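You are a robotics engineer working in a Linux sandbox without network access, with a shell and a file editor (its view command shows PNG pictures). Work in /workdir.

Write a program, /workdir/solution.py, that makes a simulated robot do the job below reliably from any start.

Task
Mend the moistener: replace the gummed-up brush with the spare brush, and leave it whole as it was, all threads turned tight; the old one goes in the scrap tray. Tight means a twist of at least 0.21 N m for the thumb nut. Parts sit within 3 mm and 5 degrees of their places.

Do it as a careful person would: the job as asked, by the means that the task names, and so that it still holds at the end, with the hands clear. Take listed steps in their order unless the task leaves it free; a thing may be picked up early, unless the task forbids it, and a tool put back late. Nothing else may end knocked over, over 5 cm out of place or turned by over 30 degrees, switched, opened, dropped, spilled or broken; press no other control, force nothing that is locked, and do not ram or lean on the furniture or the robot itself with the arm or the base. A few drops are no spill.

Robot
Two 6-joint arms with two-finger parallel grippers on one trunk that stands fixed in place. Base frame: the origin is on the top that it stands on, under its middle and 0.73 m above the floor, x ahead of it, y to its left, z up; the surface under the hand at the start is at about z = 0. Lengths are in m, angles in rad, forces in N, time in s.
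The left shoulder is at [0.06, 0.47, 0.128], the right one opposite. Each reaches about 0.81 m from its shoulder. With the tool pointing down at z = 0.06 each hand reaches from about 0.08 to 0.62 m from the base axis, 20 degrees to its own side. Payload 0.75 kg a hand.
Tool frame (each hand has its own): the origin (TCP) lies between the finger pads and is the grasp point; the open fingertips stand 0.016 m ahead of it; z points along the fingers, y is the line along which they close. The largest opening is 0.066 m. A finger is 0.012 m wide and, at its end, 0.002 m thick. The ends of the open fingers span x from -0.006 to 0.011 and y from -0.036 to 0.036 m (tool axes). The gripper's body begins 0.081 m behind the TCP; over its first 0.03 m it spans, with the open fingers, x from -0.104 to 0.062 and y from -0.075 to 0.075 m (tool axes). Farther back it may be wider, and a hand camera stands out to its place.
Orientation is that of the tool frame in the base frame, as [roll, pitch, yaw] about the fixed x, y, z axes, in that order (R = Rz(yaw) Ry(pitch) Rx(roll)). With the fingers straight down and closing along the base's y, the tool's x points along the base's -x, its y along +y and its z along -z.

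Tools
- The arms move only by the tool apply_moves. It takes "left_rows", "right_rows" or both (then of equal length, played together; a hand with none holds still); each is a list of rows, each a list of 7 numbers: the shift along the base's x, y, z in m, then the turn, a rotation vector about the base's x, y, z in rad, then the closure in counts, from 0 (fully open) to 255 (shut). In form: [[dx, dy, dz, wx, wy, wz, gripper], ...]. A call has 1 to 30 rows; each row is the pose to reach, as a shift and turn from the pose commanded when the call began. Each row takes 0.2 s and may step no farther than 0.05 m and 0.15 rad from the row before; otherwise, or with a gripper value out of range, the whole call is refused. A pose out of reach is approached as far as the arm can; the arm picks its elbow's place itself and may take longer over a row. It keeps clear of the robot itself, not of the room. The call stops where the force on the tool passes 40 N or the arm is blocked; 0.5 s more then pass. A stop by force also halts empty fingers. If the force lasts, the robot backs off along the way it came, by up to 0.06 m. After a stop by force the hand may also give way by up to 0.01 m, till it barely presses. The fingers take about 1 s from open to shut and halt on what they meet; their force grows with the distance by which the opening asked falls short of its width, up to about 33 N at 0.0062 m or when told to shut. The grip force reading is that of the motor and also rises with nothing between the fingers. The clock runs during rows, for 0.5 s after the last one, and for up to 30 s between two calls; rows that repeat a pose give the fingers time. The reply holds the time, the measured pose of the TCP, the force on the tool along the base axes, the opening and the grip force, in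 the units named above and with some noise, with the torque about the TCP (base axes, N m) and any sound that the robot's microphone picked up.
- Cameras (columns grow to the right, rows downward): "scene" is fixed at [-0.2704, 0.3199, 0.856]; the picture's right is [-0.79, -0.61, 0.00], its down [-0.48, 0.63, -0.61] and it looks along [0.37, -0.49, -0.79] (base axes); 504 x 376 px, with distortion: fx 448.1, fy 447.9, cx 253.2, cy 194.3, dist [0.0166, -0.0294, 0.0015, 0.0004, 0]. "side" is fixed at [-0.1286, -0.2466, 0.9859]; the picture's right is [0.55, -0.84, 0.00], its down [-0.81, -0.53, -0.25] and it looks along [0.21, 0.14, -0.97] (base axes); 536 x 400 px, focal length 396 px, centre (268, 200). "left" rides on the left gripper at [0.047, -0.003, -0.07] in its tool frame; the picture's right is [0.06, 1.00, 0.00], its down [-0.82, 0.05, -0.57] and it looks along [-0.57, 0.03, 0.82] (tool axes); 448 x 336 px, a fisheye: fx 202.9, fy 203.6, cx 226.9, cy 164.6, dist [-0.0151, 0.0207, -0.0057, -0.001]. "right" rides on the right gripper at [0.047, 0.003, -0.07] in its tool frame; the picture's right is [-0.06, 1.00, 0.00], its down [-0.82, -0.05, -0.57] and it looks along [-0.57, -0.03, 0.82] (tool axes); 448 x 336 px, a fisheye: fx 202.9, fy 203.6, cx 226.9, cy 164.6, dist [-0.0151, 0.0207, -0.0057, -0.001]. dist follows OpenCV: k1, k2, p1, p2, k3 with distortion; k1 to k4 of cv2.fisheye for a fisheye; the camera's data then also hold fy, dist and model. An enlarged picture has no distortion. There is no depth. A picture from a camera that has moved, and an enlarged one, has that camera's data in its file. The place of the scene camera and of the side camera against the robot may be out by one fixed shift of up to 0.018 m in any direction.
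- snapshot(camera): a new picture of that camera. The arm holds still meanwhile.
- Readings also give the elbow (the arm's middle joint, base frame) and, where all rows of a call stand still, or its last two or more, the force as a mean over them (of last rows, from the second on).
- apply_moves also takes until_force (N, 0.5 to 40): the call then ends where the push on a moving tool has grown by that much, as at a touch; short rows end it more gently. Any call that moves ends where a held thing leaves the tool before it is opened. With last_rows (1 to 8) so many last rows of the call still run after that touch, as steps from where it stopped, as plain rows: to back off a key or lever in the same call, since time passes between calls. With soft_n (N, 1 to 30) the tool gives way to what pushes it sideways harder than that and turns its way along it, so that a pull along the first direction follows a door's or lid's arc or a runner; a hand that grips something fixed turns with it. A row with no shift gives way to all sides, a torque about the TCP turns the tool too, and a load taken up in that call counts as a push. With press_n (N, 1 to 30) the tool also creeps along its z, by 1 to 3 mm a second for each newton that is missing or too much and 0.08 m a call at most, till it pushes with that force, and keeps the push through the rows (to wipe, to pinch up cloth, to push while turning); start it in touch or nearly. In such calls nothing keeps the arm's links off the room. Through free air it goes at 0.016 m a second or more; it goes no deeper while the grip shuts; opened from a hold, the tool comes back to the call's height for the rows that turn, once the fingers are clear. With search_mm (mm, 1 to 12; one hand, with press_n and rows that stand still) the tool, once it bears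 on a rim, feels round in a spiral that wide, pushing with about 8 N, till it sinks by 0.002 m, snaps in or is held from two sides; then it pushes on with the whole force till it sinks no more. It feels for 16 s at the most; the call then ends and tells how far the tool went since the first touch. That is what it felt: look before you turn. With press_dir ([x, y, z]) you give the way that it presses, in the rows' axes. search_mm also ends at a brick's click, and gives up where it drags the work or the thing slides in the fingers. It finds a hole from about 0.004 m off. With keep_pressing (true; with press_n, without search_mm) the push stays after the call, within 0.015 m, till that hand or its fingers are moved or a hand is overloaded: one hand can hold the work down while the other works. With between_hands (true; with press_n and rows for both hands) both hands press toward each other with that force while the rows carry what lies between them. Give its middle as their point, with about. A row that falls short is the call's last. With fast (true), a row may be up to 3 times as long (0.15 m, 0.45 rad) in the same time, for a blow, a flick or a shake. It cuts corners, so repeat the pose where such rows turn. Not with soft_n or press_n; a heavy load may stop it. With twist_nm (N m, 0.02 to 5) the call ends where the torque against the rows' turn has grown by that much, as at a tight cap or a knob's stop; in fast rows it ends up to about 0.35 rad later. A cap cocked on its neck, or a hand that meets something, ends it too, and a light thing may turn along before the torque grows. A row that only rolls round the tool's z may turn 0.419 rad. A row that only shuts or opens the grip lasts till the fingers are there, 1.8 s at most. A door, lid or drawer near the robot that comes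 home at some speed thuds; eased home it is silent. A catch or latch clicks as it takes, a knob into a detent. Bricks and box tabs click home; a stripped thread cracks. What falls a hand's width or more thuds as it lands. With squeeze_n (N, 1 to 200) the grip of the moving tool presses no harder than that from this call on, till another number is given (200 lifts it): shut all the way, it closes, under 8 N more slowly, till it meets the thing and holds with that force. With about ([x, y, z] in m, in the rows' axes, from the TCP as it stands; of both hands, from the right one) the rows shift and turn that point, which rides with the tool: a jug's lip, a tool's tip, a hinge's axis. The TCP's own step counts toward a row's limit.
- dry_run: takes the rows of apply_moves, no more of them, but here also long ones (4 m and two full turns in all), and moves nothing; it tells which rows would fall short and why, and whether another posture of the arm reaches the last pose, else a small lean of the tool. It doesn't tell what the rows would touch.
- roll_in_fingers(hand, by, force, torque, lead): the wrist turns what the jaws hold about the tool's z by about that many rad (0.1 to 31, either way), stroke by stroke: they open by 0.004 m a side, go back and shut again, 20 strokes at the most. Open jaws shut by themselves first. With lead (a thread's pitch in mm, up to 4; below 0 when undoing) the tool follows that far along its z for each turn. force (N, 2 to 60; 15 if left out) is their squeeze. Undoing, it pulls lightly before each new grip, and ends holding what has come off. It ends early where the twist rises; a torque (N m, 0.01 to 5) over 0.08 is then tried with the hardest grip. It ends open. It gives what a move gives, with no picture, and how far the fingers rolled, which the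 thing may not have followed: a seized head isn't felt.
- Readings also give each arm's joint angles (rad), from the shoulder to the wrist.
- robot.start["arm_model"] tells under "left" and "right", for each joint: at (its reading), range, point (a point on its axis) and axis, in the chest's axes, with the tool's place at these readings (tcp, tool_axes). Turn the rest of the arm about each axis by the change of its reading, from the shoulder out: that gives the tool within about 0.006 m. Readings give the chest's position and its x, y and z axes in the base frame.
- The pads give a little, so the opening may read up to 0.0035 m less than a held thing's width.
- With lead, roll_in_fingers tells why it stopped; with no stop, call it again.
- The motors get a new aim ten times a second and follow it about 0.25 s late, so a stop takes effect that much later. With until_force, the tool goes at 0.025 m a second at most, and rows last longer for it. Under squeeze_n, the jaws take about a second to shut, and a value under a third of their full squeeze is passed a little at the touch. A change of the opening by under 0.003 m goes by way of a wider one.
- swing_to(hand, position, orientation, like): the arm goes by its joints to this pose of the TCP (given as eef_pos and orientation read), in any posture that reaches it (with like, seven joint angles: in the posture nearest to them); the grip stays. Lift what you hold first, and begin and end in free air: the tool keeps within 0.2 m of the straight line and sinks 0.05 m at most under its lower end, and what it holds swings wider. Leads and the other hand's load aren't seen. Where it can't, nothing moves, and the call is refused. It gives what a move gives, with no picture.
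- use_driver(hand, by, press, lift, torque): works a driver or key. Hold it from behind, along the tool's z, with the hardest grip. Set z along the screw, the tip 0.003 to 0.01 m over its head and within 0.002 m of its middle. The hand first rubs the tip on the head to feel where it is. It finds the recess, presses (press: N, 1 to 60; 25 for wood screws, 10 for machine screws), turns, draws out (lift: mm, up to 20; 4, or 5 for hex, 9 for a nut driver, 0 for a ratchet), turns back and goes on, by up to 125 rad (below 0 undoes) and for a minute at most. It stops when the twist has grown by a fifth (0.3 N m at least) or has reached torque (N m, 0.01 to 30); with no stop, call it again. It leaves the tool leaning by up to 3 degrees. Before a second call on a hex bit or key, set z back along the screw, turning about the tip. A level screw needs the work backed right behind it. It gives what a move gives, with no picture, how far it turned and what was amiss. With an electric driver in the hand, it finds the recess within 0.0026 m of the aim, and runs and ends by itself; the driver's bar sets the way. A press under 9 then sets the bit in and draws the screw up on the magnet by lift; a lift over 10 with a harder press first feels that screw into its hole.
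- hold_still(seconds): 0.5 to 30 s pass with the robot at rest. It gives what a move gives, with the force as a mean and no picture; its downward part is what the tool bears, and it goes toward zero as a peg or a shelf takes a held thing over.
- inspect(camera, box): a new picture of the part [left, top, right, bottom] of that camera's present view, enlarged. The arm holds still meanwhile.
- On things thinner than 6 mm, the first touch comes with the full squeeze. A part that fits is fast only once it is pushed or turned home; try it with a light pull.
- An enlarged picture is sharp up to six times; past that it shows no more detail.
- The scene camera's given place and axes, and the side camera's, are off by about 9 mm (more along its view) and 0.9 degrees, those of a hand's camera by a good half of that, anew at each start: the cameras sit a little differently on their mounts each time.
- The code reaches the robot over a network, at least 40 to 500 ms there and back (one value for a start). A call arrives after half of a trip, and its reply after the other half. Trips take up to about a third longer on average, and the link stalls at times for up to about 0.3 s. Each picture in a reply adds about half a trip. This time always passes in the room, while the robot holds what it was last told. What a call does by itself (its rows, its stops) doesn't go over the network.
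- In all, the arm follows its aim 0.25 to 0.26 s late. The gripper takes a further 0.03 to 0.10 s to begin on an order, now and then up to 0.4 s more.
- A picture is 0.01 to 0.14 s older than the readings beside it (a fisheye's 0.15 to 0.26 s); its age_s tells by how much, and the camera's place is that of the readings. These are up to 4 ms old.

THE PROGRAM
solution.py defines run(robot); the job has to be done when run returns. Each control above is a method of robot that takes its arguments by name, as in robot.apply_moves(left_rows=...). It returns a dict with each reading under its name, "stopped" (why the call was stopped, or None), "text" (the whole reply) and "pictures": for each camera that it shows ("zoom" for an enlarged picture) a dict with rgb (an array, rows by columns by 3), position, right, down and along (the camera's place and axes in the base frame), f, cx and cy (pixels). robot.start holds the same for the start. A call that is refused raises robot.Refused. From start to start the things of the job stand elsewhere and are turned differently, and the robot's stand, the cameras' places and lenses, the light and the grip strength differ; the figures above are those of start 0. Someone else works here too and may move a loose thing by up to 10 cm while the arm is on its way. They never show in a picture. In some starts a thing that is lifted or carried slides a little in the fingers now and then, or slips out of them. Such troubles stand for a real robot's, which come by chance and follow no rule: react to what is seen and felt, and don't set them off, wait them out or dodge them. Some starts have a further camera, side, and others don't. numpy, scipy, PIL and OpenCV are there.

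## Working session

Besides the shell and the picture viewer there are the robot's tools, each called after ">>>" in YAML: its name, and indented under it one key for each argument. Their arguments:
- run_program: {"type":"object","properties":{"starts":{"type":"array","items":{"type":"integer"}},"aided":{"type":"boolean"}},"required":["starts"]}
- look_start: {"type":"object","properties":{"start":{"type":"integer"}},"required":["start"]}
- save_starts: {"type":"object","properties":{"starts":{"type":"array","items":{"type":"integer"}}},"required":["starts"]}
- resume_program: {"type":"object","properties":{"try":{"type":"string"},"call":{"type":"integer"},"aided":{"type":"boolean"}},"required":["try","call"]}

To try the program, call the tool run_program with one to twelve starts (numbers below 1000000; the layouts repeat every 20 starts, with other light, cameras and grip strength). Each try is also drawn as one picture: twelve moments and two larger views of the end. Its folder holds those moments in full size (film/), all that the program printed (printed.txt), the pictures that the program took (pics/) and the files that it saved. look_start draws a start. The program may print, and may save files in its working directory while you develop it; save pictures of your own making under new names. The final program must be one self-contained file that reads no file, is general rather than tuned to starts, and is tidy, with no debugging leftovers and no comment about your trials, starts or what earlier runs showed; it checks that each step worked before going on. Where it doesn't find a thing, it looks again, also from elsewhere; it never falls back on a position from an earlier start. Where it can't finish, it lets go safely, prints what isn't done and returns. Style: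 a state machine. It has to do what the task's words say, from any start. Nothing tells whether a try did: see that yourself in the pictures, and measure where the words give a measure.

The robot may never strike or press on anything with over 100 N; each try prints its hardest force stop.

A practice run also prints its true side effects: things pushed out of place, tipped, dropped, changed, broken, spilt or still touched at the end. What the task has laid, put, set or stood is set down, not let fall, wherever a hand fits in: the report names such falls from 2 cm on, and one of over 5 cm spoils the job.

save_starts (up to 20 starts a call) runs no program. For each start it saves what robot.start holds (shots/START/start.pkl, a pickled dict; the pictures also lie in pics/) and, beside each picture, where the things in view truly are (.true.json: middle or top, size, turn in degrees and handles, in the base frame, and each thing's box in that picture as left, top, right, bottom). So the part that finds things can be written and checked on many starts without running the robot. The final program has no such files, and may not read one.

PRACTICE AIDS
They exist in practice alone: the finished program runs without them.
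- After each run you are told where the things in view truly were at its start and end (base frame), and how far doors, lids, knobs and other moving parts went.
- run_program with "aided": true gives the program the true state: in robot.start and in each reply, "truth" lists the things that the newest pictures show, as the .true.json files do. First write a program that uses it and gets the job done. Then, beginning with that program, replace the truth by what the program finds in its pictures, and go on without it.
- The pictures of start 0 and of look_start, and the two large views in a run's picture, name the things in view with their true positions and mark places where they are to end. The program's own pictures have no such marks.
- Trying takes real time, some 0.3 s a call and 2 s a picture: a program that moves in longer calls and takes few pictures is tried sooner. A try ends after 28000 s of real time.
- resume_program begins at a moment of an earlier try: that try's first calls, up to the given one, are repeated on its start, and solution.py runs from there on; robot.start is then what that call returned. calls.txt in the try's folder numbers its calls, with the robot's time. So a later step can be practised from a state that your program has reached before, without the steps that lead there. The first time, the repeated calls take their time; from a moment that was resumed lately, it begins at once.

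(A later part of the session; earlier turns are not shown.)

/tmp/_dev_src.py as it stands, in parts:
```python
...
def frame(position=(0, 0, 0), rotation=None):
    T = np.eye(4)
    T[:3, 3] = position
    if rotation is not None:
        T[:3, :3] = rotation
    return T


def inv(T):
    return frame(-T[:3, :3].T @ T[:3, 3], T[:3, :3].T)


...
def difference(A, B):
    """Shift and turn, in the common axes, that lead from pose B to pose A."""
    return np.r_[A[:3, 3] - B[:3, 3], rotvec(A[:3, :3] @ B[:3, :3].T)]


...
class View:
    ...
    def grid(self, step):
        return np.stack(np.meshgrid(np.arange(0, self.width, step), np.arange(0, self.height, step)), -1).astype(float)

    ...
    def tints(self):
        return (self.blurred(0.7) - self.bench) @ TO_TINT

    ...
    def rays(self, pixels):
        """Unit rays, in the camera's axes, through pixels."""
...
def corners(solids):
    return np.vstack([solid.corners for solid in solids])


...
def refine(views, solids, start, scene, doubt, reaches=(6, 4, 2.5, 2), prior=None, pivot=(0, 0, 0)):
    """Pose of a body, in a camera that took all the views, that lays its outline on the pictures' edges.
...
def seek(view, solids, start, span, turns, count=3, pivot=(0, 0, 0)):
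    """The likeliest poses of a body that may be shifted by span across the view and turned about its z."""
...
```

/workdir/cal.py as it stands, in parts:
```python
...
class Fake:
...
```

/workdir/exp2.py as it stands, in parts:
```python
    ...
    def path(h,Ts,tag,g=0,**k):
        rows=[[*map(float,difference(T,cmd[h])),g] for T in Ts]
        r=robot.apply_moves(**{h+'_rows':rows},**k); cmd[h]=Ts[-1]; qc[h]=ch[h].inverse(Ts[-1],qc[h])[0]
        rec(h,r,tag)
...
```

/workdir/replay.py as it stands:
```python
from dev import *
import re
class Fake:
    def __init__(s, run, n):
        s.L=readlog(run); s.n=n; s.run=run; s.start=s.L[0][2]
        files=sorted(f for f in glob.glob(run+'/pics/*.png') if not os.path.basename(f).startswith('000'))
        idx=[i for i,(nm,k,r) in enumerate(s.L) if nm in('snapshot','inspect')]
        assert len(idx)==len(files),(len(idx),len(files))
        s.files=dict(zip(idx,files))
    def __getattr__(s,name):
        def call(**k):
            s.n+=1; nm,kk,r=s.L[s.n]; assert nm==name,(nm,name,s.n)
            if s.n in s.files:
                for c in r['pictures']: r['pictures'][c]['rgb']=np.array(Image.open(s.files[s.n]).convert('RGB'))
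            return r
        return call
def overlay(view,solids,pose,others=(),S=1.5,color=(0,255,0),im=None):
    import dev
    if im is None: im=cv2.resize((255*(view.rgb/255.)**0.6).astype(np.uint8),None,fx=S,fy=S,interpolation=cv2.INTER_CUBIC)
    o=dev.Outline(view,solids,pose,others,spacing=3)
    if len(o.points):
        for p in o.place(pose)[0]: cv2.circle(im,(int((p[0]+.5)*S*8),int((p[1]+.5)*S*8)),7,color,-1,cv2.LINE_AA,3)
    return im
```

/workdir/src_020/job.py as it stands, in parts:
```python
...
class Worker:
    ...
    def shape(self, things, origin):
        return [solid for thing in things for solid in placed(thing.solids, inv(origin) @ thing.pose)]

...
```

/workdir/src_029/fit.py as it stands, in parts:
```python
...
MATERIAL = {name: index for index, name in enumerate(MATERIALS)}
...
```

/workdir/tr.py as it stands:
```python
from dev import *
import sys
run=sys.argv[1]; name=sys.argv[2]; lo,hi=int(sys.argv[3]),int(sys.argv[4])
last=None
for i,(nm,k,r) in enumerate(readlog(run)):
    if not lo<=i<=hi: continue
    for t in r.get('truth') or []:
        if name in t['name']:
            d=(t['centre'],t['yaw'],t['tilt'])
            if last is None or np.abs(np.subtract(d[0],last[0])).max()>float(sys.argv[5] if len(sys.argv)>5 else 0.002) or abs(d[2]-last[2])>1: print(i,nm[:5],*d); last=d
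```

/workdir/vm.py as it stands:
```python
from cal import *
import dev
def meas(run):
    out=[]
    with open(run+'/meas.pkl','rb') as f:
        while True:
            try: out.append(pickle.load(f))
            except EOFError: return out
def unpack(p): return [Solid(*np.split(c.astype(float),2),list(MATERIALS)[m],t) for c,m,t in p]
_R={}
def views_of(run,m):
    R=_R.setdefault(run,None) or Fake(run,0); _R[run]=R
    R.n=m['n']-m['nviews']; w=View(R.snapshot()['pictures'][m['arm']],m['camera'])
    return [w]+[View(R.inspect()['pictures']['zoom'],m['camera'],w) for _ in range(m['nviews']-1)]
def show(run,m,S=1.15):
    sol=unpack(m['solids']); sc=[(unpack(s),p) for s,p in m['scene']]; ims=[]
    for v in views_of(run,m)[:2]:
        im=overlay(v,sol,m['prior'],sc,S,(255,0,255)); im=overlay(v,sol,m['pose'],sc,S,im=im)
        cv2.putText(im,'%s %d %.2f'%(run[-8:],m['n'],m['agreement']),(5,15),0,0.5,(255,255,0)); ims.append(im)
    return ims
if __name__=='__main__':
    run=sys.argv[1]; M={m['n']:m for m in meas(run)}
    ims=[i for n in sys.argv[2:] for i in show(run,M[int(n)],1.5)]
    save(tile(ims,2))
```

View /workdir/pics/m.png

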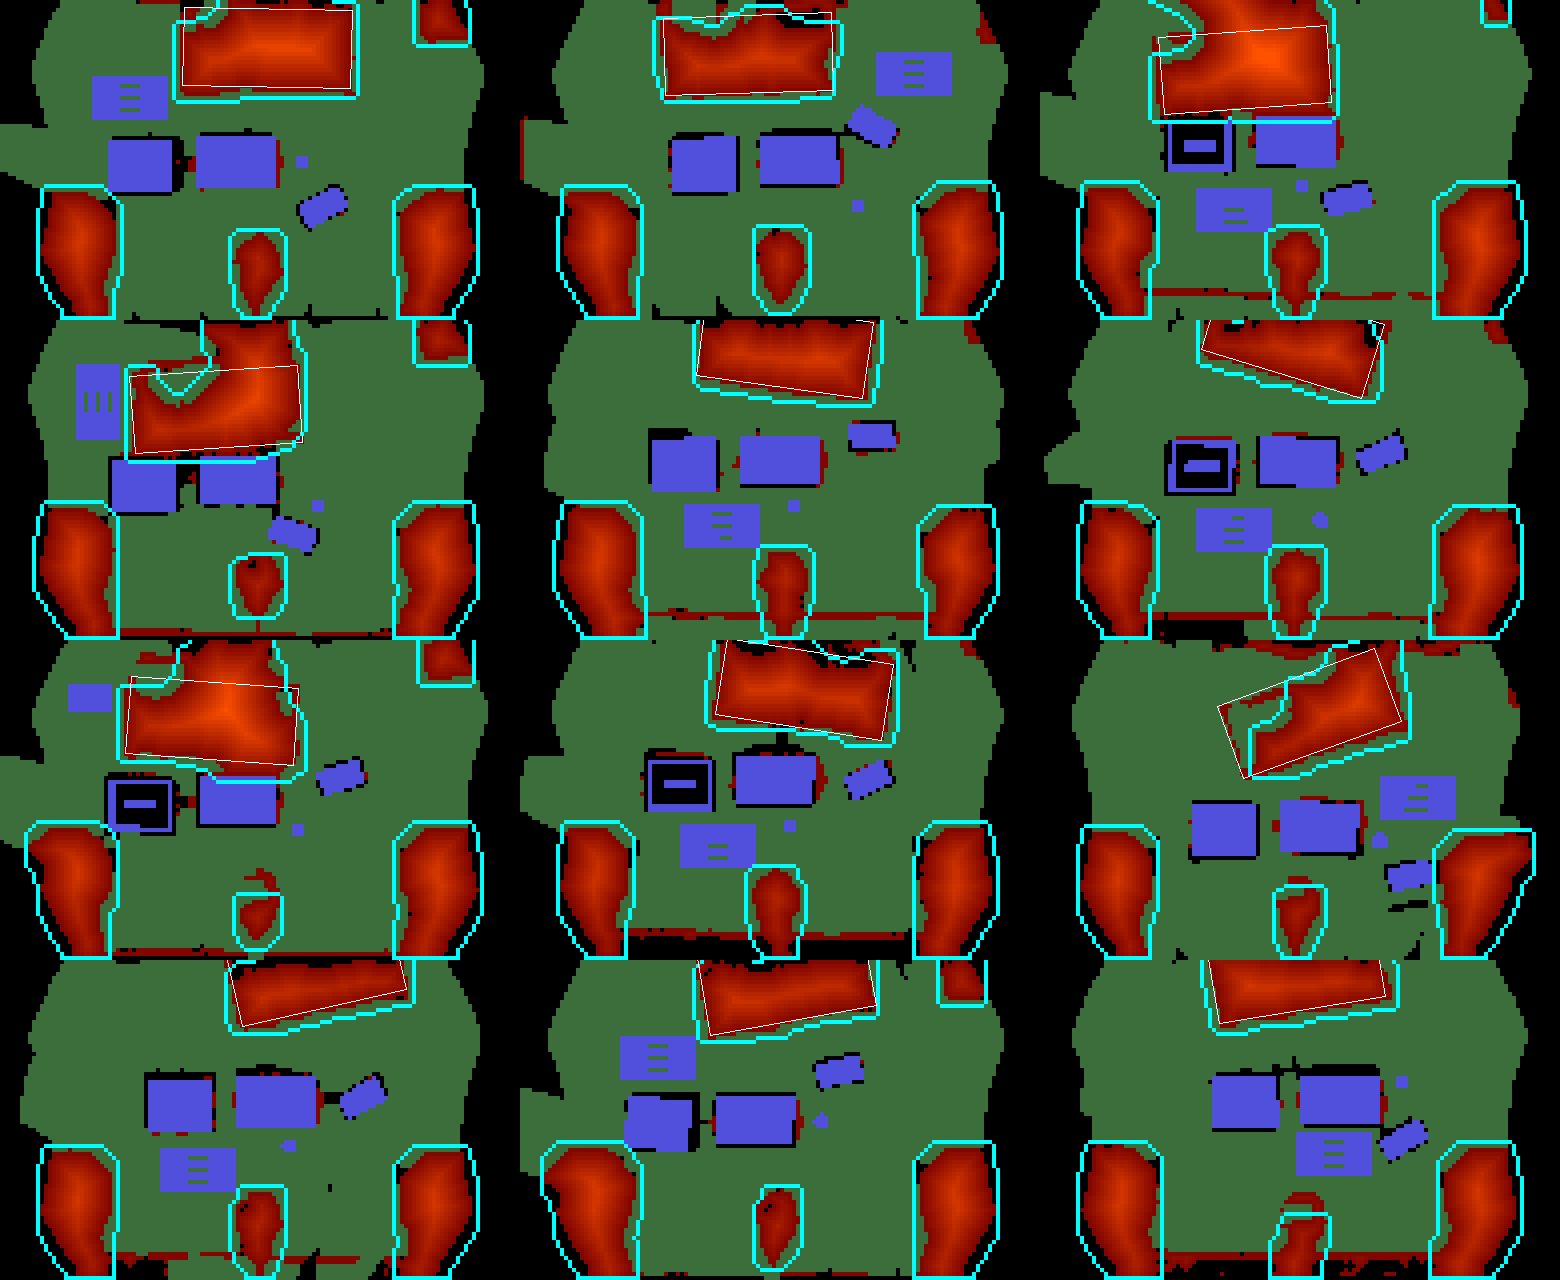

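```bash
cd /workdir && python3 tr.py runs/034_start115 leaflet 0 900; cat runs/034_start115/printed.txt; grep -E "==|chose|INJECT|candidate" runs/034_start115/trace.txt | cut -c1-150; for s in 112 113 114 116 117 118 119 121 122 124; do echo $s; python3 tr.py runs/034_start$s leaflet 0 2000; done
```

```text
0 start [0.421, 0.104, 0.133] -86.0 0
330 apply [0.423, 0.104, 0.133] -87.0 0
369 apply [0.441, 0.097, 0.133] -91.0 0
INJECT ('plate', 'seat', 0.7) at call 329 [0.221 0.283 0.184]
The keeper plate slipped from the fingers.
The moistener is mended.
calls 626 real 2043 {('park', 'keeper plate'): 2, ('seat', 'keeper plate'): 2}
0 == survey real 0 cpu 0
11 == search_moistener real 35 cpu 5
12 candidate moistener 0.307 [0.239 0.045 0.032] -0.00314 0.0109
17 == sweep real 86 cpu 14
47 == search_tray real 178 cpu 24
49 candidate scrap tray 0.531 [ 0.344  0.4   -0.064] 2.75 0.08
54 candidate scrap tray 0.515 [ 0.295  0.355 -0.045] 1.74 0.146
59 == search_stand real 282 cpu 41
61 candidate brush stand 0.851 [ 0.1   -0.095  0.012] -0.382 0.0412
66 == undo_nut_nut real 341 cpu 51
119 == park_nut real 485 cpu 58
136 == park_plate real 543 cpu 61
136 chose keeper plate left 4 1.25 [0.44 0.4  0.  ] -1.57 0
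178 == scrap_gummed-up real 786 cpu 96
178 chose gummed-up brush left 0 0.472 [ 0.233  0.29  -0.002] 3.14 0.00666
220 == seat_spare real 919 cpu 105
220 chose spare brush left 2 1.9 [0.245 0.051 0.008] 3.14 0
295 == seat_plate real 1131 cpu 129
295 chose keeper plate left 4 0.278 [0.245 0.051 0.038] -0.00314 0
329 INJECT ('plate', 'seat', 0.7)
332 == search_plate real 1221 cpu 137
336 candidate keeper plate 0.856 [0.241 0.297 0.057] 1.59 0.0303
341 == park_plate real 1340 cpu 164
341 chose keeper plate left 0 1.13 [0.42 0.43 0.  ] -0.00314 0
385 == seat_plate real 1443 cpu 173
385 chose keeper plate left 0 0.471 [0.245 0.051 0.038] -0.00314 0
454 == seat_nut real 1636 cpu 196
454 chose thumb nut right 0 0.181 [ 0.244 -0.025  0.05 ] -2.88 1.49e-08
556 == tighten_nut real 1898 cpu 228
623 == finish real 2037 cpu 237
112
0 start [0.525, -0.024, 0.133] -91.0 0
641 apply [0.528, -0.024, 0.133] -91.0 0
113
0 start [0.509, 0.074, 0.133] -88.0 0
114
0 start [0.47, 0.132, 0.133] -86.0 0
116
0 start [0.573, -0.017, 0.133] -98.0 0
117
0 start [0.603, 0.013, 0.133] -107.0 0
118
0 start [0.442, 0.114, 0.133] -94.0 0
119
0 start [0.521, -0.066, 0.133] -99.0 0
121
0 start [0.619, -0.145, 0.133] -77.0 0
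122
0 start [0.589, -0.022, 0.133] -80.0 0
124
0 start [0.615, 0.005, 0.133] -81.0 0
```

```bash
cd /workdir && cat runs/034_start124/printed.txt; grep -v feel runs/034_start124/trace.txt | cut -c1-150 | sed -n '/== seat_plate/,$p'; python3 tr.py runs/034_start124 thumb 0 2000
```

```text
The moistener is mended.
calls 735 real 2241 {('park', 'thumb nut'): 3, ('seat', 'thumb nut'): 2, ('search', 'thumb nut'): 2}
300 == seat_plate real 983 cpu 110
300 chose keeper plate right 0 0.0978 [ 0.294 -0.106  0.038] 0.00757 0
306 saw moistener 0.823 [ 1.  -0.9  1.3] [-5.1  3.   1.7]
310 saw keeper plate 0.854 [0.101 0.267 0.623] [ 1.1 -3.   1.8]
313 saw keeper plate 0.818 [ 0.057 -0.074 -0.032] [  1.9 -10.4  -1. ]
323 took keeper plate 0.0114 [-0.2  1.   0.6] [-7.9 -0.1  3. ]
329 saw keeper plate 0.838 [-0.288 -0.089 -0.647] [-5.2  2.3  2.4]
334 saw moistener 0.807 [-0.27  -0.293  0.069] [-2.9  3.9 -3.7]
336 saw keeper plate 0.826 [ 0.005  0.024 -0.332] [6.9 6.8 1.4]
344 saw moistener 0.878 [ 0.483  0.37  -0.15 ] [5.2 3.3 2.9]
346 saw keeper plate 0.782 [ 0.208 -0.102  0.191] [-7.7 -3.2 -0.1]
356 saw keeper plate 0.881 [-0.142  0.053  0.234] [-9.4 -0.1 -0.3]
356 inserted [ 0.3  0.7  7.2 19.  -4.   0.3]
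365 saw moistener 0.854 [ 0.024 -0.191  0.729] [ -3.8 -12.1   0.6]
367 saw keeper plate 0.815 [-0.  -0.   3.8] [ 7.   7.9 -0.8]
376 saw moistener 0.878 [-0.2  0.8 -1.7] [-7.   7.6 -1.5]
378 saw keeper plate 0.784 [0.269 0.037 0.058] [ 1.1 -6.   1.7]
390 saw keeper plate 0.857 [-0.311  0.007  0.192] [-2.4  6.5 -2.4]
390 inserted [ 0.6 -0.5  0.8  8.   1.5  3. ]
394 saw moistener 0.731 [ 0.164 -0.99   0.915] [ 2.2 -2.2  1. ]
396 saw keeper plate 0.893 [ 0.3 -0.  -1.7] [ 3.5 -0.4  4.3]
396 == seat_nut real 1238 cpu 141
396 chose thumb nut right 0 0.00997 [ 0.295 -0.182  0.05 ] 0.793 0
401 saw moistener 0.684 [-1.1  0.9 -1.8] [26.8 -6.2  5.5]
406 saw thumb nut 0.715 [-1.   0.4  1.3] [-1.9 -3.  39.9]
409 saw thumb nut 0.719 [0.294 0.361 0.59 ] [-0.2 -1.6  9.1]
420 took thumb nut 0.0267 [ 1.   0.5 -0.3] [ 1.3 -0.3  0.3]
425 saw thumb nut 0.784 [-1.4 -0.  -0.3] [-1.   1.2  0.1]
430 saw moistener 0.695 [-0.894 -0.475  0.857] [ 51.  -14.  -14.1]
432 saw thumb nut 0.812 [ 0.078  0.009 -0.084] [ 0.2 -7.5 -0.4]
441 saw moistener 0.649 [-0.4  1.6 -5.4] [ 69.3 -35.3   3.4]
443 saw thumb nut 0.808 [ 0.021 -0.007  0.001] [-0.2 -5.7 -0.4]
454 saw thumb nut 0.772 [-0.023  0.012  0.089] [ 0.4 -2.1 -0.8]
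454 inserted [ 0.3  1.3 10.9  4.   0.1  0.6]
462 saw moistener 0.47 [-0.  -1.5  2.9] [-17.9  25.7   5.9]
464 saw thumb nut 0.812 [ 0.015 -0.023 -0.037] [-0.4 -1.2 -0.2]
474 saw moistener 0.556 [-0.5  1.4 -1.8] [ 67.3 -24.3  -0. ]
476 saw thumb nut 0.799 [ 0.004  0.006 -0.04 ] [ 0.09  0.39 -0.18]
488 saw thumb nut 0.751 [ 0.015 -0.03   0.004] [ 0.5  4.2 -1.2]
488 inserted [ 0.9 -1.8  4.3 -9.2  4.9  1.1]
492 saw moistener 0.784 [-0.9  1.8 -0.7] [-170.4   57.5    9.5]
494 saw thumb nut 0.175 [ -0.4  -9.6 -10.4] [95.9  0.1  2.3]
494 == search_nut real 1475 cpu 174
497 candidate thumb nut 0.504 [ 0.258 -0.267 -0.   ] -2.98 3.09
501 confirm thumb nut 0.701 [ 0.259 -0.259  0.011] -2.88 3.1 [(np.float64(1.02), np.float64(3.1)), (np.float64(1.05), np.float64(3.1)), (np.float64(0.
501      truth [0.255, -0.253, 0.013] -35 180
501 == park_nut real 1536 cpu 194
501 chose thumb nut right 6 4.52 [ 0.332 -0.27   0.014] 0.00757 1.57
506 saw thumb nut 0.73 [-2.4  8.7  4.9] [ 48.7 -15.3 -78.3]
510 saw thumb nut 0.636 [ 1.8 -0.6  0.1] [  2.5  -4.7 -14.7]
513 saw thumb nut 0.585 [-1.   2.6 -1.2] [-21.2 -22.3 -52.3]
527 took thumb nut 0.0264 [ 1.1  0.3 -0.2] [-3.7  8.3 -5.1]
533 saw thumb nut 0.8 [ 3.7  0.1 -4.1] [ -0.7 -48.3   1.2]
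537 saw thumb nut 0.755 [-1.9 -0.4  4.4] [  2.8 -89.9  -4.6]
543 set down 0.746
547 saw thumb nut 0.758 [-2.4 -0.1  1.8] [  8.7 -13.4   2.8]
547 == search_nut real 1780 cpu 263
550 candidate thumb nut 0.784 [ 0.319 -0.274 -0.005] 1.7 1.61
554 confirm thumb nut 0.694 [ 0.318 -0.272  0.013] -1.56 1.52 [(np.float64(0.96), np.float64(1.56)), (np.float64(1.01), np.float64(1.52)), (np.float64
554      truth [0.313, -0.267, 0.014] -90 90
554 == park_nut real 1829 cpu 283
554 chose thumb nut right 4 1.69 [ 0.3  -0.27  0.  ] 0.00757 0
559 saw thumb nut 0.769 [ 7.7 -3.4  2.4] [ -8.8 -53.6  -7. ]
564 saw thumb nut 0.726 [-0.213  0.84   0.99 ] [ -6.4 -22.1 -39. ]
567 saw thumb nut 0.658 [0.1 1.1 0.5] [  1.8 -15.3  38.4]
577 took thumb nut 0.0264 [-0.07   0.215  0.76 ] [-1.7  2.6  0.3]
583 saw thumb nut 0.541 [-1.4 -0.1  2.1] [ 0.1 25.1 -0.5]
589 saw thumb nut 0.628 [ 0.1  0.1 -2.3] [-0.  85.7 -0.2]
596 set down 2.32
600 saw thumb nut 0.714 [ 1.8 -0.6 -0.6] [  1.7   2.8 -16.8]
600 == seat_nut real 2003 cpu 349
600 chose thumb nut right 0 0.0119 [ 0.295 -0.182  0.05 ] 0.793 0
605 saw moistener 0.651 [ 0.533 -0.046  0.313] [20.   1.1  3.7]
609 saw thumb nut 0.721 [-0.5 -1.  -3. ] [ -8.   10.7 -80.2]
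612 saw thumb nut 0.52 [ 1.1  1.8 -0.7] [ 10.2  -4.8 -70.2]
623 took thumb nut 0.0263 [-0.514 -0.131 -0.487] [-4.3 -1.8  3.4]
628 saw thumb nut 0.791 [-0.6  0.2 -1.7] [-0.2  7.   0.9]
633 saw moistener 0.704 [-0.941 -0.222 -0.458] [ 47.8 -32.   -6.7]
635 saw thumb nut 0.814 [-0.088 -0.032  0.146] [ 0.6 -5.3  0.3]
645 saw moistener 0.688 [1.3 2.2 1. ] [-77.   35.2   5.1]
647 saw thumb nut 0.811 [ 0.092  0.01  -0.183] [-0.3  6.3  0.8]
662 saw thumb nut 0.773 [-0.103 -0.164  0.431] [ -1.  -23.1   0.8]
662 inserted [  0.6   0.3  -2.1  16.7 -14.5  -3.5]
666 saw moistener 0.719 [-0.1 -1.3 -4.7] [66.1  9.1 -1.9]
668 saw thumb nut 0.751 [0.339 0.716 0.438] [-59.9   9.4  -2.1]
668 == tighten_nut real 2113 cpu 371
674 saw moistener 0.694 [-2.   0.7  1.5] [-48.7   2.5  -2. ]
678 saw moistener 0.664 [0.292 0.13  0.967] [-4.4 -3.8 -5.7]
681 stroke -5.23 0.0267 49 
687 stroke -5.24 0.0266 47.9 
692 stroke -5.22 0.027 46.9 
697 stroke -5.22 0.027 45.8 
704 stroke -5.22 0.0269 44.8 
709 stroke -5.23 0.0273 43.8 
714 stroke -5.23 0.0264 42.7 
719 stroke -1.58 0.0269 42.4 stopped in row 7 (right hand): the torque grew by the amount asked; the commanded pose is now the measured one
725 twist 0.372 0.158
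726 twist 0.383 0.377
727 twist 0.471 0.427
728 twist 0.538 0.504
732 saw thumb nut 0.711 [-0.657 -0.202 -0.951] [-0.818 -0.768 -0.184]
732 == finish real 2236 cpu 379
0 start [0.29, -0.176, 0.055] -90.0 0
81 apply [0.29, -0.176, 0.057] 148.0 0
95 apply [0.29, -0.176, 0.06] -36.0 0
106 apply [0.29, -0.176, 0.062] -156.0 0
112 apply [0.29, -0.176, 0.068] 143.0 1
113 apply [0.291, -0.175, 0.076] 143.0 1
114 apply [0.291, -0.176, 0.086] 143.0 1
115 apply [0.29, -0.175, 0.096] 144.0 1
118 apply [0.311, -0.213, 0.092] 51.0 1
119 apply [0.331, -0.251, 0.04] -42.0 1
120 apply [0.336, -0.256, 0.035] -56.0 1
123 apply [0.335, -0.256, 0.031] -56.0 1
124 apply [0.335, -0.256, 0.027] -56.0 1
125 apply [0.335, -0.256, 0.023] -56.0 2
126 apply [0.334, -0.256, 0.018] -56.0 2
127 apply [0.334, -0.256, 0.014] -56.0 2
129 apply [0.335, -0.254, 0.013] -55.0 1
421 apply [0.335, -0.255, 0.02] -55.0 0
422 apply [0.335, -0.255, 0.024] -55.0 0
423 apply [0.336, -0.255, 0.038] -55.0 0
426 apply [0.337, -0.255, 0.074] -55.0 0
427 apply [0.29, -0.178, 0.122] -57.0 1
433 apply [0.288, -0.182, 0.123] -58.0 2
434 apply [0.289, -0.182, 0.121] -57.0 3
435 apply [0.289, -0.183, 0.113] -57.0 3
436 apply [0.289, -0.182, 0.109] -58.0 3
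437 apply [0.288, -0.181, 0.104] -58.0 3
438 apply [0.288, -0.182, 0.102] -58.0 3
444 apply [0.287, -0.184, 0.098] -57.0 7
445 apply [0.286, -0.186, 0.092] -57.0 7
446 apply [0.288, -0.186, 0.088] -58.0 7
447 apply [0.287, -0.185, 0.085] -57.0 7
448 apply [0.287, -0.185, 0.081] -58.0 7
449 apply [0.287, -0.185, 0.076] -58.0 7
450 apply [0.286, -0.185, 0.072] -58.0 6
455 apply [0.29, -0.181, 0.086] -57.0 8
456 apply [0.287, -0.186, 0.132] -57.0 7
457 apply [0.286, -0.185, 0.127] -57.0 6
458 apply [0.286, -0.184, 0.122] -57.0 7
460 snaps [0.286, -0.184, 0.12] -57.0 7
465 apply [0.288, -0.184, 0.12] -57.0 6
467 apply [0.288, -0.186, 0.118] -57.0 5
468 apply [0.288, -0.185, 0.113] -57.0 5
469 apply [0.288, -0.185, 0.108] -57.0 5
470 apply [0.288, -0.185, 0.105] -57.0 5
471 apply [0.289, -0.185, 0.101] -57.0 6
477 apply [0.288, -0.188, 0.101] -57.0 9
478 apply [0.288, -0.188, 0.098] -57.0 9
479 apply [0.288, -0.189, 0.092] -57.0 9
480 apply [0.288, -0.189, 0.088] -57.0 9
481 apply [0.288, -0.187, 0.085] -57.0 9
482 apply [0.289, -0.187, 0.081] -57.0 9
483 apply [0.287, -0.188, 0.076] -57.0 9
484 apply [0.289, -0.189, 0.071] -58.0 9
486 apply [0.29, -0.19, 0.068] -58.0 9
489 apply [0.255, -0.252, 0.013] -36.0 180
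528 apply [0.252, -0.252, 0.018] -34.0 180
529 apply [0.253, -0.252, 0.025] -35.0 180
530 apply [0.25, -0.253, 0.036] -34.0 179
531 apply [0.254, -0.252, 0.047] -34.0 177
534 apply [0.283, -0.261, 0.035] -66.0 122
535 apply [0.313, -0.266, 0.03] -93.0 92
538 apply [0.316, -0.266, 0.025] -86.0 87
539 apply [0.316, -0.266, 0.022] -86.0 87
540 apply [0.315, -0.267, 0.018] -85.0 87
541 apply [0.314, -0.267, 0.014] -85.0 86
544 apply [0.313, -0.267, 0.014] -90.0 90
578 apply [0.313, -0.267, 0.021] -88.0 90
579 apply [0.314, -0.267, 0.025] -89.0 90
580 apply [0.313, -0.27, 0.027] -89.0 90
581 apply [0.315, -0.268, 0.039] -90.0 90
584 apply [0.315, -0.268, 0.047] -90.0 90
585 apply [0.309, -0.273, 0.075] -48.0 62
586 apply [0.3, -0.269, 0.034] -48.0 10
587 apply [0.297, -0.266, 0.034] -49.0 1
590 apply [0.296, -0.266, 0.032] -49.0 5
591 apply [0.296, -0.267, 0.029] -49.0 6
592 apply [0.295, -0.267, 0.022] -49.0 6
593 apply [0.295, -0.267, 0.017] -49.0 5
594 apply [0.297, -0.265, 0.014] -49.0 6
597 apply [0.299, -0.265, 0.013] -49.0 0
624 apply [0.3, -0.265, 0.02] -49.0 0
625 apply [0.3, -0.266, 0.025] -49.0 0
626 apply [0.299, -0.266, 0.037] -49.0 0
629 apply [0.299, -0.265, 0.065] -49.0 0
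630 apply [0.29, -0.18, 0.118] -40.0 0
635 inspe [0.29, -0.179, 0.12] -39.0 0
636 apply [0.286, -0.181, 0.123] -40.0 3
638 apply [0.288, -0.183, 0.117] -40.0 3
639 apply [0.287, -0.182, 0.112] -40.0 3
640 apply [0.287, -0.182, 0.108] -40.0 3
641 apply [0.287, -0.184, 0.104] -40.0 3
642 apply [0.287, -0.183, 0.102] -40.0 3
648 apply [0.292, -0.177, 0.099] -39.0 1
649 apply [0.29, -0.176, 0.1] -40.0 2
650 apply [0.289, -0.176, 0.097] -40.0 2
651 apply [0.29, -0.177, 0.092] -39.0 2
652 apply [0.29, -0.176, 0.088] -39.0 2
653 apply [0.291, -0.176, 0.084] -39.0 2
654 apply [0.29, -0.176, 0.08] -39.0 2
655 apply [0.29, -0.176, 0.076] -40.0 2
656 apply [0.289, -0.176, 0.071] -40.0 2
657 apply [0.289, -0.176, 0.067] -40.0 2
658 apply [0.29, -0.176, 0.063] -40.0 1
681 apply [0.29, -0.176, 0.061] 22.0 0
692 apply [0.29, -0.176, 0.059] 144.0 0
709 apply [0.29, -0.176, 0.056] -31.0 0
```

```bash
cd /workdir && python3 vm.py runs/034_start124 401 430 441
```

```text
(no output)
```

View /workdir/pics/m.png

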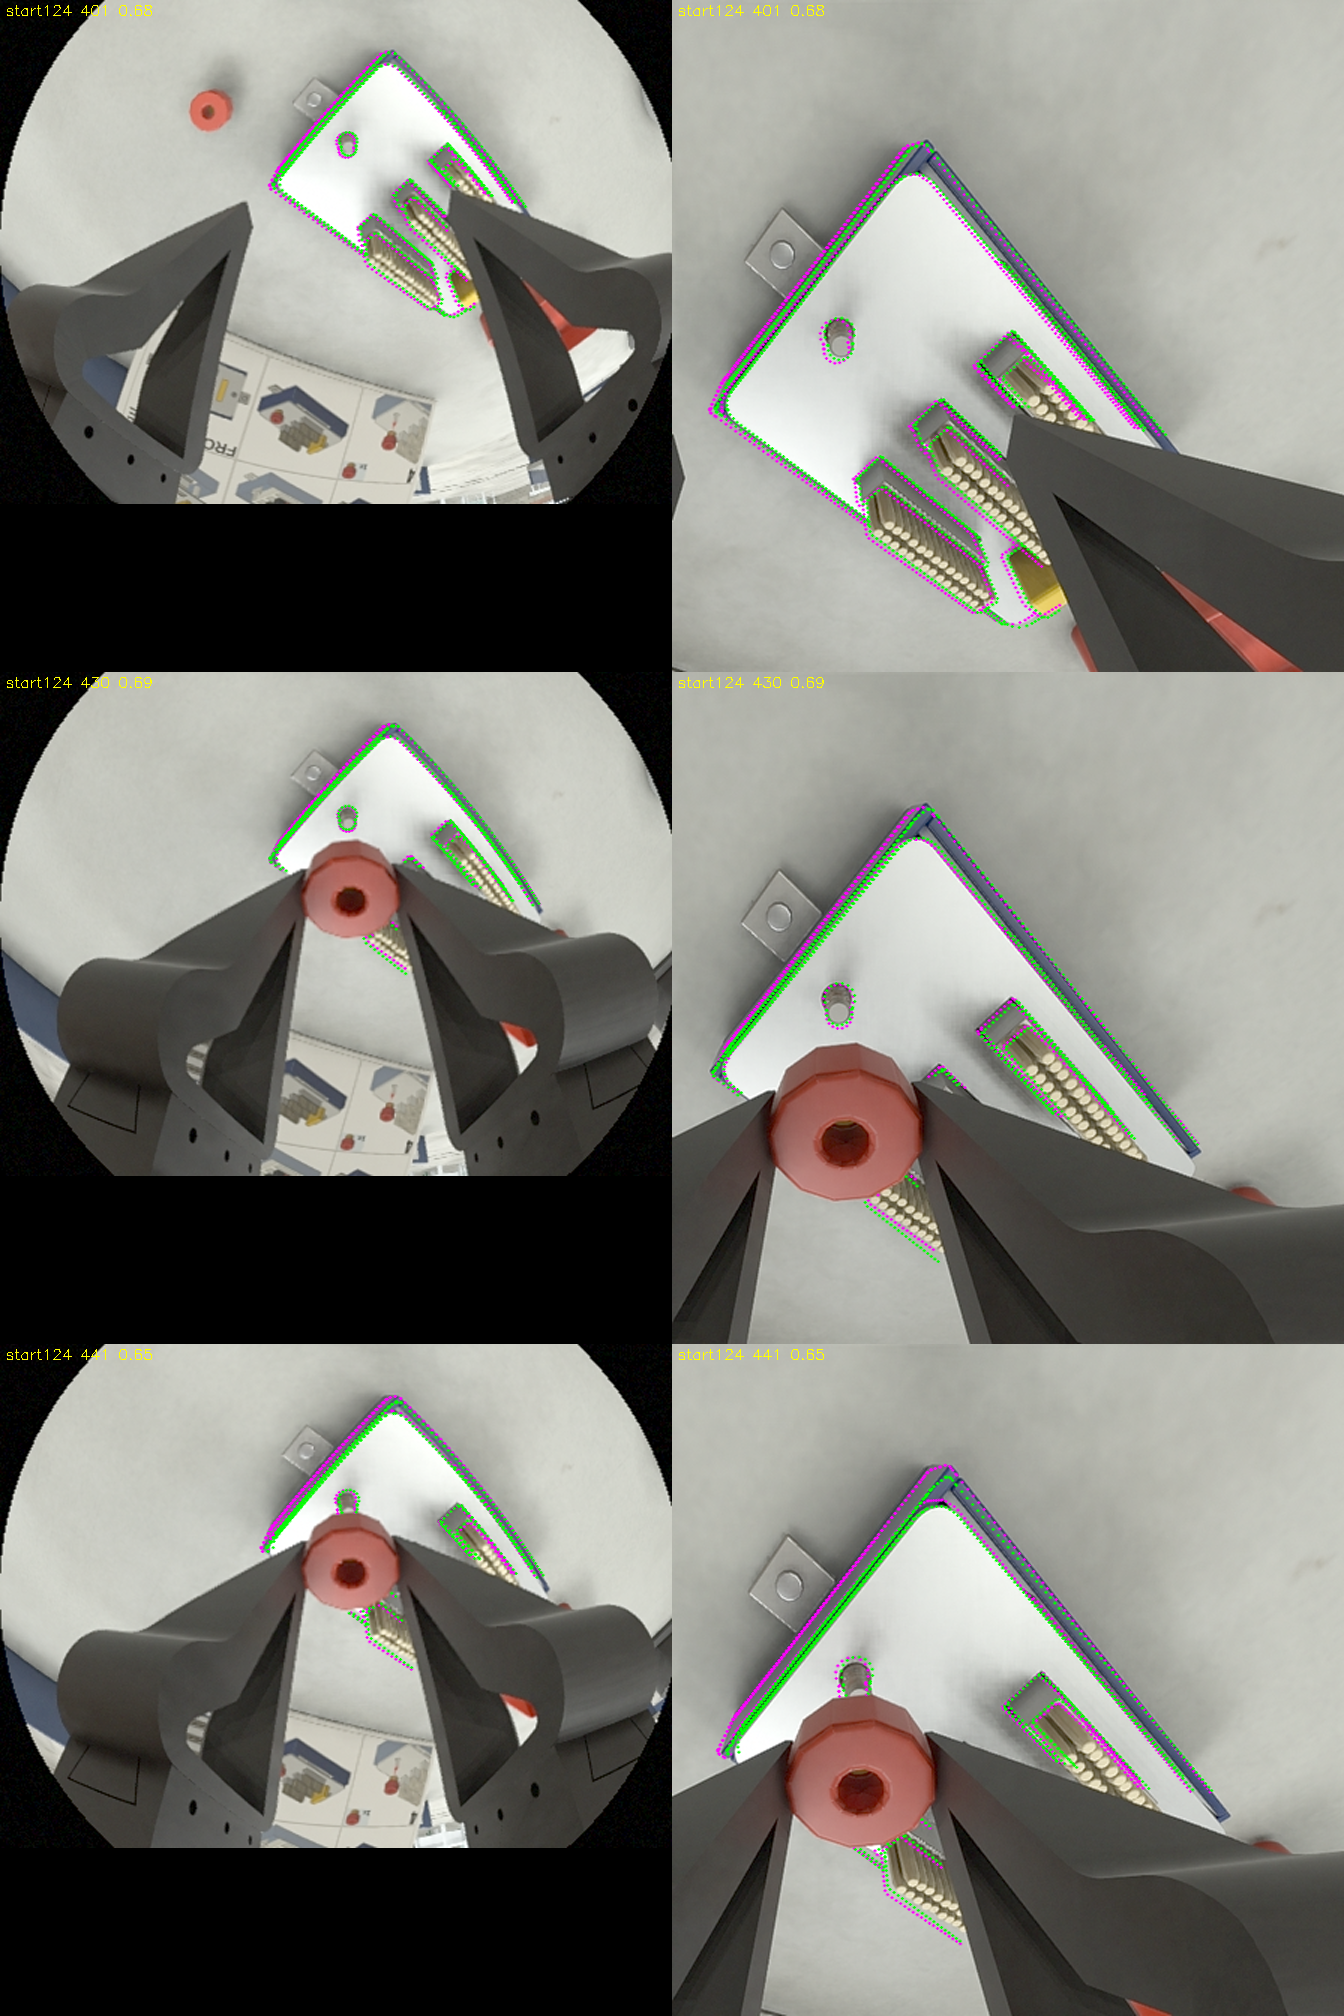

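```bash
cd /workdir && cat cal.py | head -60; for f in runs/0{28,30,31,32,33,34}_*/trace.txt; do awk -v f=$f '/==/{s=$3} /saw moistener/{print f, s, $0}' $f; done > /tmp/saw.txt; python3 - <<'E'
import re,numpy as np,collections
D=collections.defaultdict(list)
for l in open('/tmp/saw.txt'):
    p=l.split(); v=[float(x) for x in re.findall(r'-?\d+\.?\d*',l.split('moistener')[-1])]
    D[p[1]].append((p[0],p[2],v))
for k,v in D.items():
    a=np.array([x[2] for x in v]); t=np.hypot(a[:,4],a[:,5])
    print(k,len(a),np.percentile(t,[50,75,90,95,99,100]).round(0), np.percentile(abs(a[:,6]),[50,90,100]).round(0))
for k in ('seat_nut','seat_plate','seat_spare','tighten_nut'):
  for x in D[k]:
    if np.hypot(*x[2][4:6])>30: print(k,x)
E
```

```text
from dev import *
load_src('geom','vision','fit','models','find','world','arm','job')
from dev import *
import dev
from replay import overlay
def trace(*a): print(*a)
dev.trace=trace
def pictures(run):
    L=readlog(run)
    files=sorted((f for f in glob.glob(run+'/pics/*.png') if not os.path.basename(f).startswith('000')),key=lambda f:int(os.path.basename(f).split('_')[0]))
    idx=[i for i,(nm,k,r) in enumerate(L) if nm in('snapshot','inspect')]
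    assert len(idx)==len(files),(len(idx),len(files))
    return L,dict(zip(idx,files))
class Fake:
    def __init__(s,run,n):
        s.L,s.files=pictures(run); s.n=n; s.start=s.L[0][2]
    def __getattr__(s,name):
        def call(**k):
            s.n+=1; nm,kk,r=s.L[s.n]; assert nm==name,(nm,name,s.n)
            for c in r['pictures']: r['pictures'][c]['rgb']=np.array(Image.open(s.files[s.n]).convert('RGB'))
            return r
        return call
if __name__=='__main__':
    ims=[]
    for run in sys.argv[1:]:
        R=Fake(run,0)
        snaps=[i for i,(nm,k,r) in enumerate(R.L) if nm=='inspect'][:3]
        for i in snaps:
            name=R.L[i][1]['camera']; arm=Arm(R,name); arm.read([r for _,_,r in R.L[:i] if name+"_orientation" in r][-1]); R.n=i-2
            dev.GOOD_FIT=0; given=inv(arm.mount); arm.calibrate(); R.n=i-2
            w=arm.snapshot(); z=View(R.inspect()['pictures']['zoom'],arm.camera,w)
            ims.append(overlay(z,FINGERTIPS,inv(arm.mount),S=1.15))
    save(tile(ims,3))
sweep 60 [ 28.  54.  91. 115. 130. 141.] [ 6. 55. 71.]
undo_nut_nut 60 [  6.  12.  18.  21.  59. 113.] [ 1.  4. 10.]
park_plate 60 [ 7. 10. 16. 20. 23. 23.] [1. 3. 7.]
scrap_gummed-up 60 [ 7. 13. 19. 22. 26. 26.] [1. 4. 7.]
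seat_spare 155 [ 5.  9. 14. 18. 34. 42.] [1. 3. 6.]
seat_plate 151 [  8.  12.  16.  21.  33. 107.] [ 2.  4. 36.]
seat_nut 175 [ 10.  20.  41.  68. 119. 180.] [ 2.  6. 24.]
tighten_nut 60 [10. 17. 29. 41. 71. 81.] [ 3.  7. 14.]
search_spare 2 [4. 4. 4. 4. 5. 5.] [1. 1. 1.]
search_nut 4 [ 37.  70. 104. 115. 124. 126.] [4. 5. 6.]
search_gummed-up 3 [5. 7. 7. 8. 8. 8.] [3. 4. 4.]
seat_nut ('runs/028_start40/trace.txt', '367', [0.635, -0.298, 0.327, -0.187, 30.4, -27.1, 3.4])
seat_nut ('runs/028_start40/trace.txt', '385', [0.745, 0.6, -0.0, 1.5, -33.4, 7.7, 1.4])
seat_nut ('runs/028_start40/trace.txt', '415', [0.644, -0.6, -0.3, -2.2, 61.6, -1.3, 0.8])
seat_nut ('runs/028_start40/trace.txt', '427', [0.676, 0.4, 2.5, 2.2, -56.3, 5.6, 1.3])
seat_nut ('runs/028_start44/trace.txt', '450', [0.631, -0.1, -0.9, 6.0, -66.1, 7.6, 3.2])
seat_nut ('runs/028_start44/trace.txt', '462', [0.757, 0.544, 0.516, -0.782, -31.3, 1.7, 5.1])
seat_nut ('runs/028_start57/trace.txt', '455', [0.732, 3.6, -3.6, 2.4, -22.0, 138.8, -24.1])
seat_nut ('runs/028_start58/trace.txt', '435', [0.656, 1.0, -0.9, -2.0, 24.7, 21.4, 2.2])
seat_nut ('runs/030_start104/trace.txt', '416', [0.641, 0.3, 0.7, -3.3, 40.4, -9.5, -6.0])
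seat_nut ('runs/030_start104/trace.txt', '448', [0.761, 1.3, 1.8, -0.0, -91.1, 24.1, 9.8])
seat_nut ('runs/034_start116/trace.txt', '373', [0.627, -0.5, 0.1, -3.0, 35.4, -16.7, 3.6])
seat_nut ('runs/034_start116/trace.txt', '402', [0.58, -0.35, -0.139, 0.695, 76.0, -24.2, -4.4])
seat_nut ('runs/034_start116/trace.txt', '416', [0.601, 1.2, 3.9, -0.4, -106.7, 30.0, 13.9])
seat_nut ('runs/034_start116/trace.txt', '436', [0.568, -1.6, -1.3, -6.0, 84.8, -18.0, -9.8])
seat_nut ('runs/034_start117/trace.txt', '417', [0.49, -0.01, 0.208, 0.029, -5.0, -31.2, 2.6])
seat_nut ('runs/034_start119/trace.txt', '562', [0.709, -0.6, -1.1, -1.9, 44.9, -4.7, -4.2])
seat_nut ('runs/034_start121/trace.txt', '518', [0.608, -0.2, -0.1, -2.5, 32.8, -1.7, 2.5])
seat_nut ('runs/034_start122/trace.txt', '492', [0.676, -0.9, -0.4, 1.7, -35.8, -10.1, -9.2])
seat_nut ('runs/034_start122/trace.txt', '525', [0.721, -0.7, -1.6, -4.2, 60.8, -19.0, 4.6])
seat_nut ('runs/034_start124/trace.txt', '430', [0.695, -0.894, -0.475, 0.857, 51.0, -14.0, -14.1])
seat_nut ('runs/034_start124/trace.txt', '441', [0.649, -0.4, 1.6, -5.4, 69.3, -35.3, 3.4])
seat_nut ('runs/034_start124/trace.txt', '462', [0.47, -0.0, -1.5, 2.9, -17.9, 25.7, 5.9])
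seat_nut ('runs/034_start124/trace.txt', '474', [0.556, -0.5, 1.4, -1.8, 67.3, -24.3, -0.0])
seat_nut ('runs/034_start124/trace.txt', '492', [0.784, -0.9, 1.8, -0.7, -170.4, 57.5, 9.5])
seat_nut ('runs/034_start124/trace.txt', '633', [0.704, -0.941, -0.222, -0.458, 47.8, -32.0, -6.7])
seat_nut ('runs/034_start124/trace.txt', '645', [0.688, 1.3, 2.2, 1.0, -77.0, 35.2, 5.1])
seat_nut ('runs/034_start124/trace.txt', '666', [0.719, -0.1, -1.3, -4.7, 66.1, 9.1, -1.9])
seat_plate ('runs/028_start61/trace.txt', '501', [0.552, -0.12, 0.846, 0.314, 7.8, -29.3, 4.5])
seat_plate ('runs/028_start61/trace.txt', '520', [0.655, 1.0, -0.4, 3.3, -26.8, 24.0, -0.2])
seat_plate ('runs/034_start112/trace.txt', '466', [0.335, 9.3, 8.7, -8.3, 95.1, -48.5, -36.2])
seat_spare ('runs/028_start52/trace.txt', '388', [0.793, 0.4, -1.7, -2.5, -30.6, -6.4, -2.4])
seat_spare ('runs/028_start61/trace.txt', '369', [0.759, -3.1, -2.5, -1.1, -40.8, -8.9, -0.1])
seat_spare ('runs/034_start119/trace.txt', '226', [0.817, 0.6, -3.3, -0.7, -32.7, -16.8, -2.0])
tighten_nut ('runs/028_start62/trace.txt', '660', [0.606, -1.6, 0.1, 0.6, 33.8, 22.7, 2.5])
tighten_nut ('runs/034_start116/trace.txt', '443', [0.717, -0.1, 1.3, 2.5, -75.6, 28.6, 6.5])
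tighten_nut ('runs/034_start119/trace.txt', '569', [0.735, 0.9, 2.2, 1.4, -33.0, 4.3, 3.1])
tighten_nut ('runs/034_start122/trace.txt', '532', [0.731, 0.7, 0.2, 1.6, -38.7, 50.3, 3.3])
tighten_nut ('runs/034_start124/trace.txt', '674', [0.694, -2.0, 0.7, 1.5, -48.7, 2.5, -2.0])awk: fatal: cannot open file `runs/031_*/trace.txt' for reading: No such file or directory
awk: fatal: cannot open file `runs/032_*/trace.txt' for reading: No such file or directory
awk: fatal: cannot open file `runs/033_*/trace.txt' for reading: No such file or directory
```

```bash
cd /workdir && cat > sheen.py <<'E'
from vm import *
import collections
def cast2(scene,rays):
    depth, material, square = np.full(len(rays), np.inf), np.zeros(len(rays), int), np.ones(len(rays))
    for solids, pose in scene:
        origin, local = inv(pose)[:3, 3], rays @ pose[:3, :3]
        for solid in solids:
            reach, angle = solid.depth(origin, local)
            nearer = reach < depth
            depth[nearer], material[nearer], square[nearer] = reach[nearer], solid.material, angle[nearer]
    return depth,material,square
rows=[]
for run in sorted(glob.glob('runs/034_*')):
    M=[m for m in meas(run) if m['things'][0]=='moistener' and m['agreement']>0.72 and m['span']>0][::3]
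    for m in M:
        v=views_of(run,m)[1]; sol=unpack(m['solids']); sc=[(unpack(s),p) for s,p in m['scene']]
        px=v.grid(2); d,mat,sq=(a.reshape(px.shape[:2]) for a in cast2([(sol,m['pose'])]+sc,v.rays(px.reshape(-1,2))))
        T=v.tints()[::2,::2]
        b=mat==MATERIAL['blue']
        ok=ndimage.binary_erosion(b,np.ones((3,3)))&(ndimage.maximum_filter(sq,3)-ndimage.minimum_filter(sq,3)<0.05)
        for lo in np.r_[np.arange(0,0.5,0.05),0.5,0.7]:
            hi=lo+(0.05 if lo<0.49 else 0.2)
            s=ok&(sq>=lo)&(sq<hi)
            if s.sum()>15: rows.append((lo,*np.median(T[s],0)))
rows=np.array(rows)
for lo in np.unique(rows[:,0]):
    r=rows[rows[:,0]==lo]; print('%.2f'%lo,len(r),np.median(r[:,1:],0).round(2),r[:,1:].std(0).round(2))
E
time python3 sheen.py; sed -n '/def likeness/,/def match/p' src/fit.py
```

```text
0.05 7 [-0.74 -0.1  -0.03] [0.46 0.36 0.05]
0.10 4 [-0.71 -0.1  -0.03] [0.3  0.08 0.02]
0.15 7 [-1.52 -0.63 -0.12] [0.4  0.17 0.03]
0.20 19 [-1.56 -0.93 -0.12] [0.24 0.26 0.03]
0.25 23 [-1.5  -0.86 -0.13] [0.27 0.25 0.03]
0.30 18 [-1.66 -0.92 -0.14] [0.21 0.16 0.02]
0.35 12 [-1.52 -0.84 -0.13] [0.18 0.17 0.02]
0.40 7 [-1.82 -0.77 -0.17] [0.29 0.14 0.03]
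0.45 6 [-1.83 -0.77 -0.17] [0.12 0.08 0.02]
0.50 30 [-1.57 -0.84 -0.14] [0.17 0.1  0.01]
0.70 57 [-1.09 -0.72 -0.14] [0.25 0.13 0.01]
    def likeness(self, steps):
        """How well colour steps, shaped (points, places, 3), match the expected ones: 0 to 1."""
        light, want_light = steps.mean(-1), self.step.mean(-1)[:, None]
        want_hue = self.step - want_light
        hue_size = np.linalg.norm(want_hue, axis=1)[:, None]
        hue = np.einsum('npc,nc->np', steps, unit(want_hue))
        sure = np.clip(np.abs(want_light) / (1.3 * self.stray[:, None] + 1e-6), 0, 1)
        light = sure * light * np.sign(want_light) + (1 - sure) * np.abs(light)
        hue_share = np.clip(hue_size / 0.7, 0, 1)
        strength = np.maximum((1 - 0.6 * hue_share) * light + 1.3 * hue_share * hue, 0)
        return strength / (strength + 0.25)

    def match(self, pose, reach):
real	0m18.304s
user	0m26.468s
sys	0m0.419s
```

```bash
cd /workdir && cat > bn.py <<'E'
# refits of the moistener in seat sequences against the empty-handed look
from vm import *
import dev, multiprocessing as mp
def rawcam(run,m):
    R=_R.setdefault(run,None) or Fake(run,0); _R[run]=R
    p=R.L[m['n']-m['nviews']+1][2]['pictures'][m['arm']]
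    return frame(p['position'],Rotation.from_matrix(np.array([p['right'],p['down'],p['along']]).T).as_matrix())
from vm import _R
def fit(views,sol,prior,sc,doubt,span):
    whole=views[0]
    starts=[(s,(8,6,4,3)) for s in [prior]+seek(whole,sol,prior,span,(-0.06,0,0.06))]+[(prior,(5,3))]
    merit=lambda f:f[1]-0.025*np.linalg.norm(difference(inv(prior)@f[0],np.eye(4))/doubt)
    rough=[refine([whole],sol,s,sc,doubt,r) for s,r in starts]
    return max([refine(views,sol,f[0],sc,doubt,(4,3,2),s[0]) for f,s in zip(rough,starts)],key=merit)
def one(a):
    run,state,rot_doubt=a; out=[]; ref=None
    for m in meas(run):
        if m['state']!='seat' or m['things'][0]!='moistener': continue
        has_plate='keeper plate' in m['things']; has_spare='spare brush' in m['things']
        kind='nut' if has_plate else 'plate' if has_spare else 'spare'
        if kind not in state: continue
        V=views_of(run,m); sol=unpack(m['solids']); sc=[(unpack(s),p) for s,p in m['scene']]; raw=rawcam(run,m)
        local=inv(frame(sol[0].corners.mean(0)))          # the moistener's own axes, about its floor
        if m['span']>0.02:
            p,ag=fit(V,sol,m['prior'],sc,m['doubt'],m['span']); ref=raw@p@inv(local); continue
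        if ref is None: continue
        prior=inv(raw)@ref@local
        d=np.array(m['doubt'],float)
        if rot_doubt: d[3:]=rot_doubt
        p,ag=fit(V,sol,prior,sc,d,m['span'])
        out.append((run[-12:],m['n'],kind,ag,difference(inv(prior)@p,np.eye(4))*1000))
    return out
if __name__=='__main__':
    runs=[r for r in sorted(glob.glob('runs/028_*')+glob.glob('runs/030_*')+glob.glob('runs/034_*')) if os.path.exists(r+'/meas.pkl')]
    with mp.Pool(2) as P: out=sum(P.map(one,[(r,sys.argv[1].split(','),float(sys.argv[2])) for r in runs],1),[])
    pickle.dump(out,open('/tmp/bn_%s.pkl'%sys.argv[3],'wb'))
    for kind in sys.argv[1].split(','):
        d=np.array([o[4] for o in out if o[2]==kind]); ag=np.array([o[3] for o in out if o[2]==kind]); q=[50,75,90,95,100]
        print(kind,len(d),'tilt',np.percentile(np.hypot(d[:,3],d[:,4]),q).round(0),'xy',np.percentile(np.hypot(d[:,0],d[:,1]),q).round(1),'z',np.percentile(abs(d[:,2]),q).round(1),'agree',np.percentile(ag,[0,10,50]).round(2),'mean',d.mean(0).round(1))
E
export OMP_NUM_THREADS=1 OPENBLAS_NUM_THREADS=1; time python3 bn.py nut 0 base
```

```text
nut 130 tilt [ 9. 16. 34. 46. 79.] xy [0.8 1.3 1.6 1.8 4. ] z [0.7 1.2 2.  2.6 4.1] agree [0.39 0.64 0.71] mean [ 0.1  0.2  0.1  2.5  0.2 -0.6]
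real	3m55.482s
user	7m20.621s
sys	0m2.311s
```

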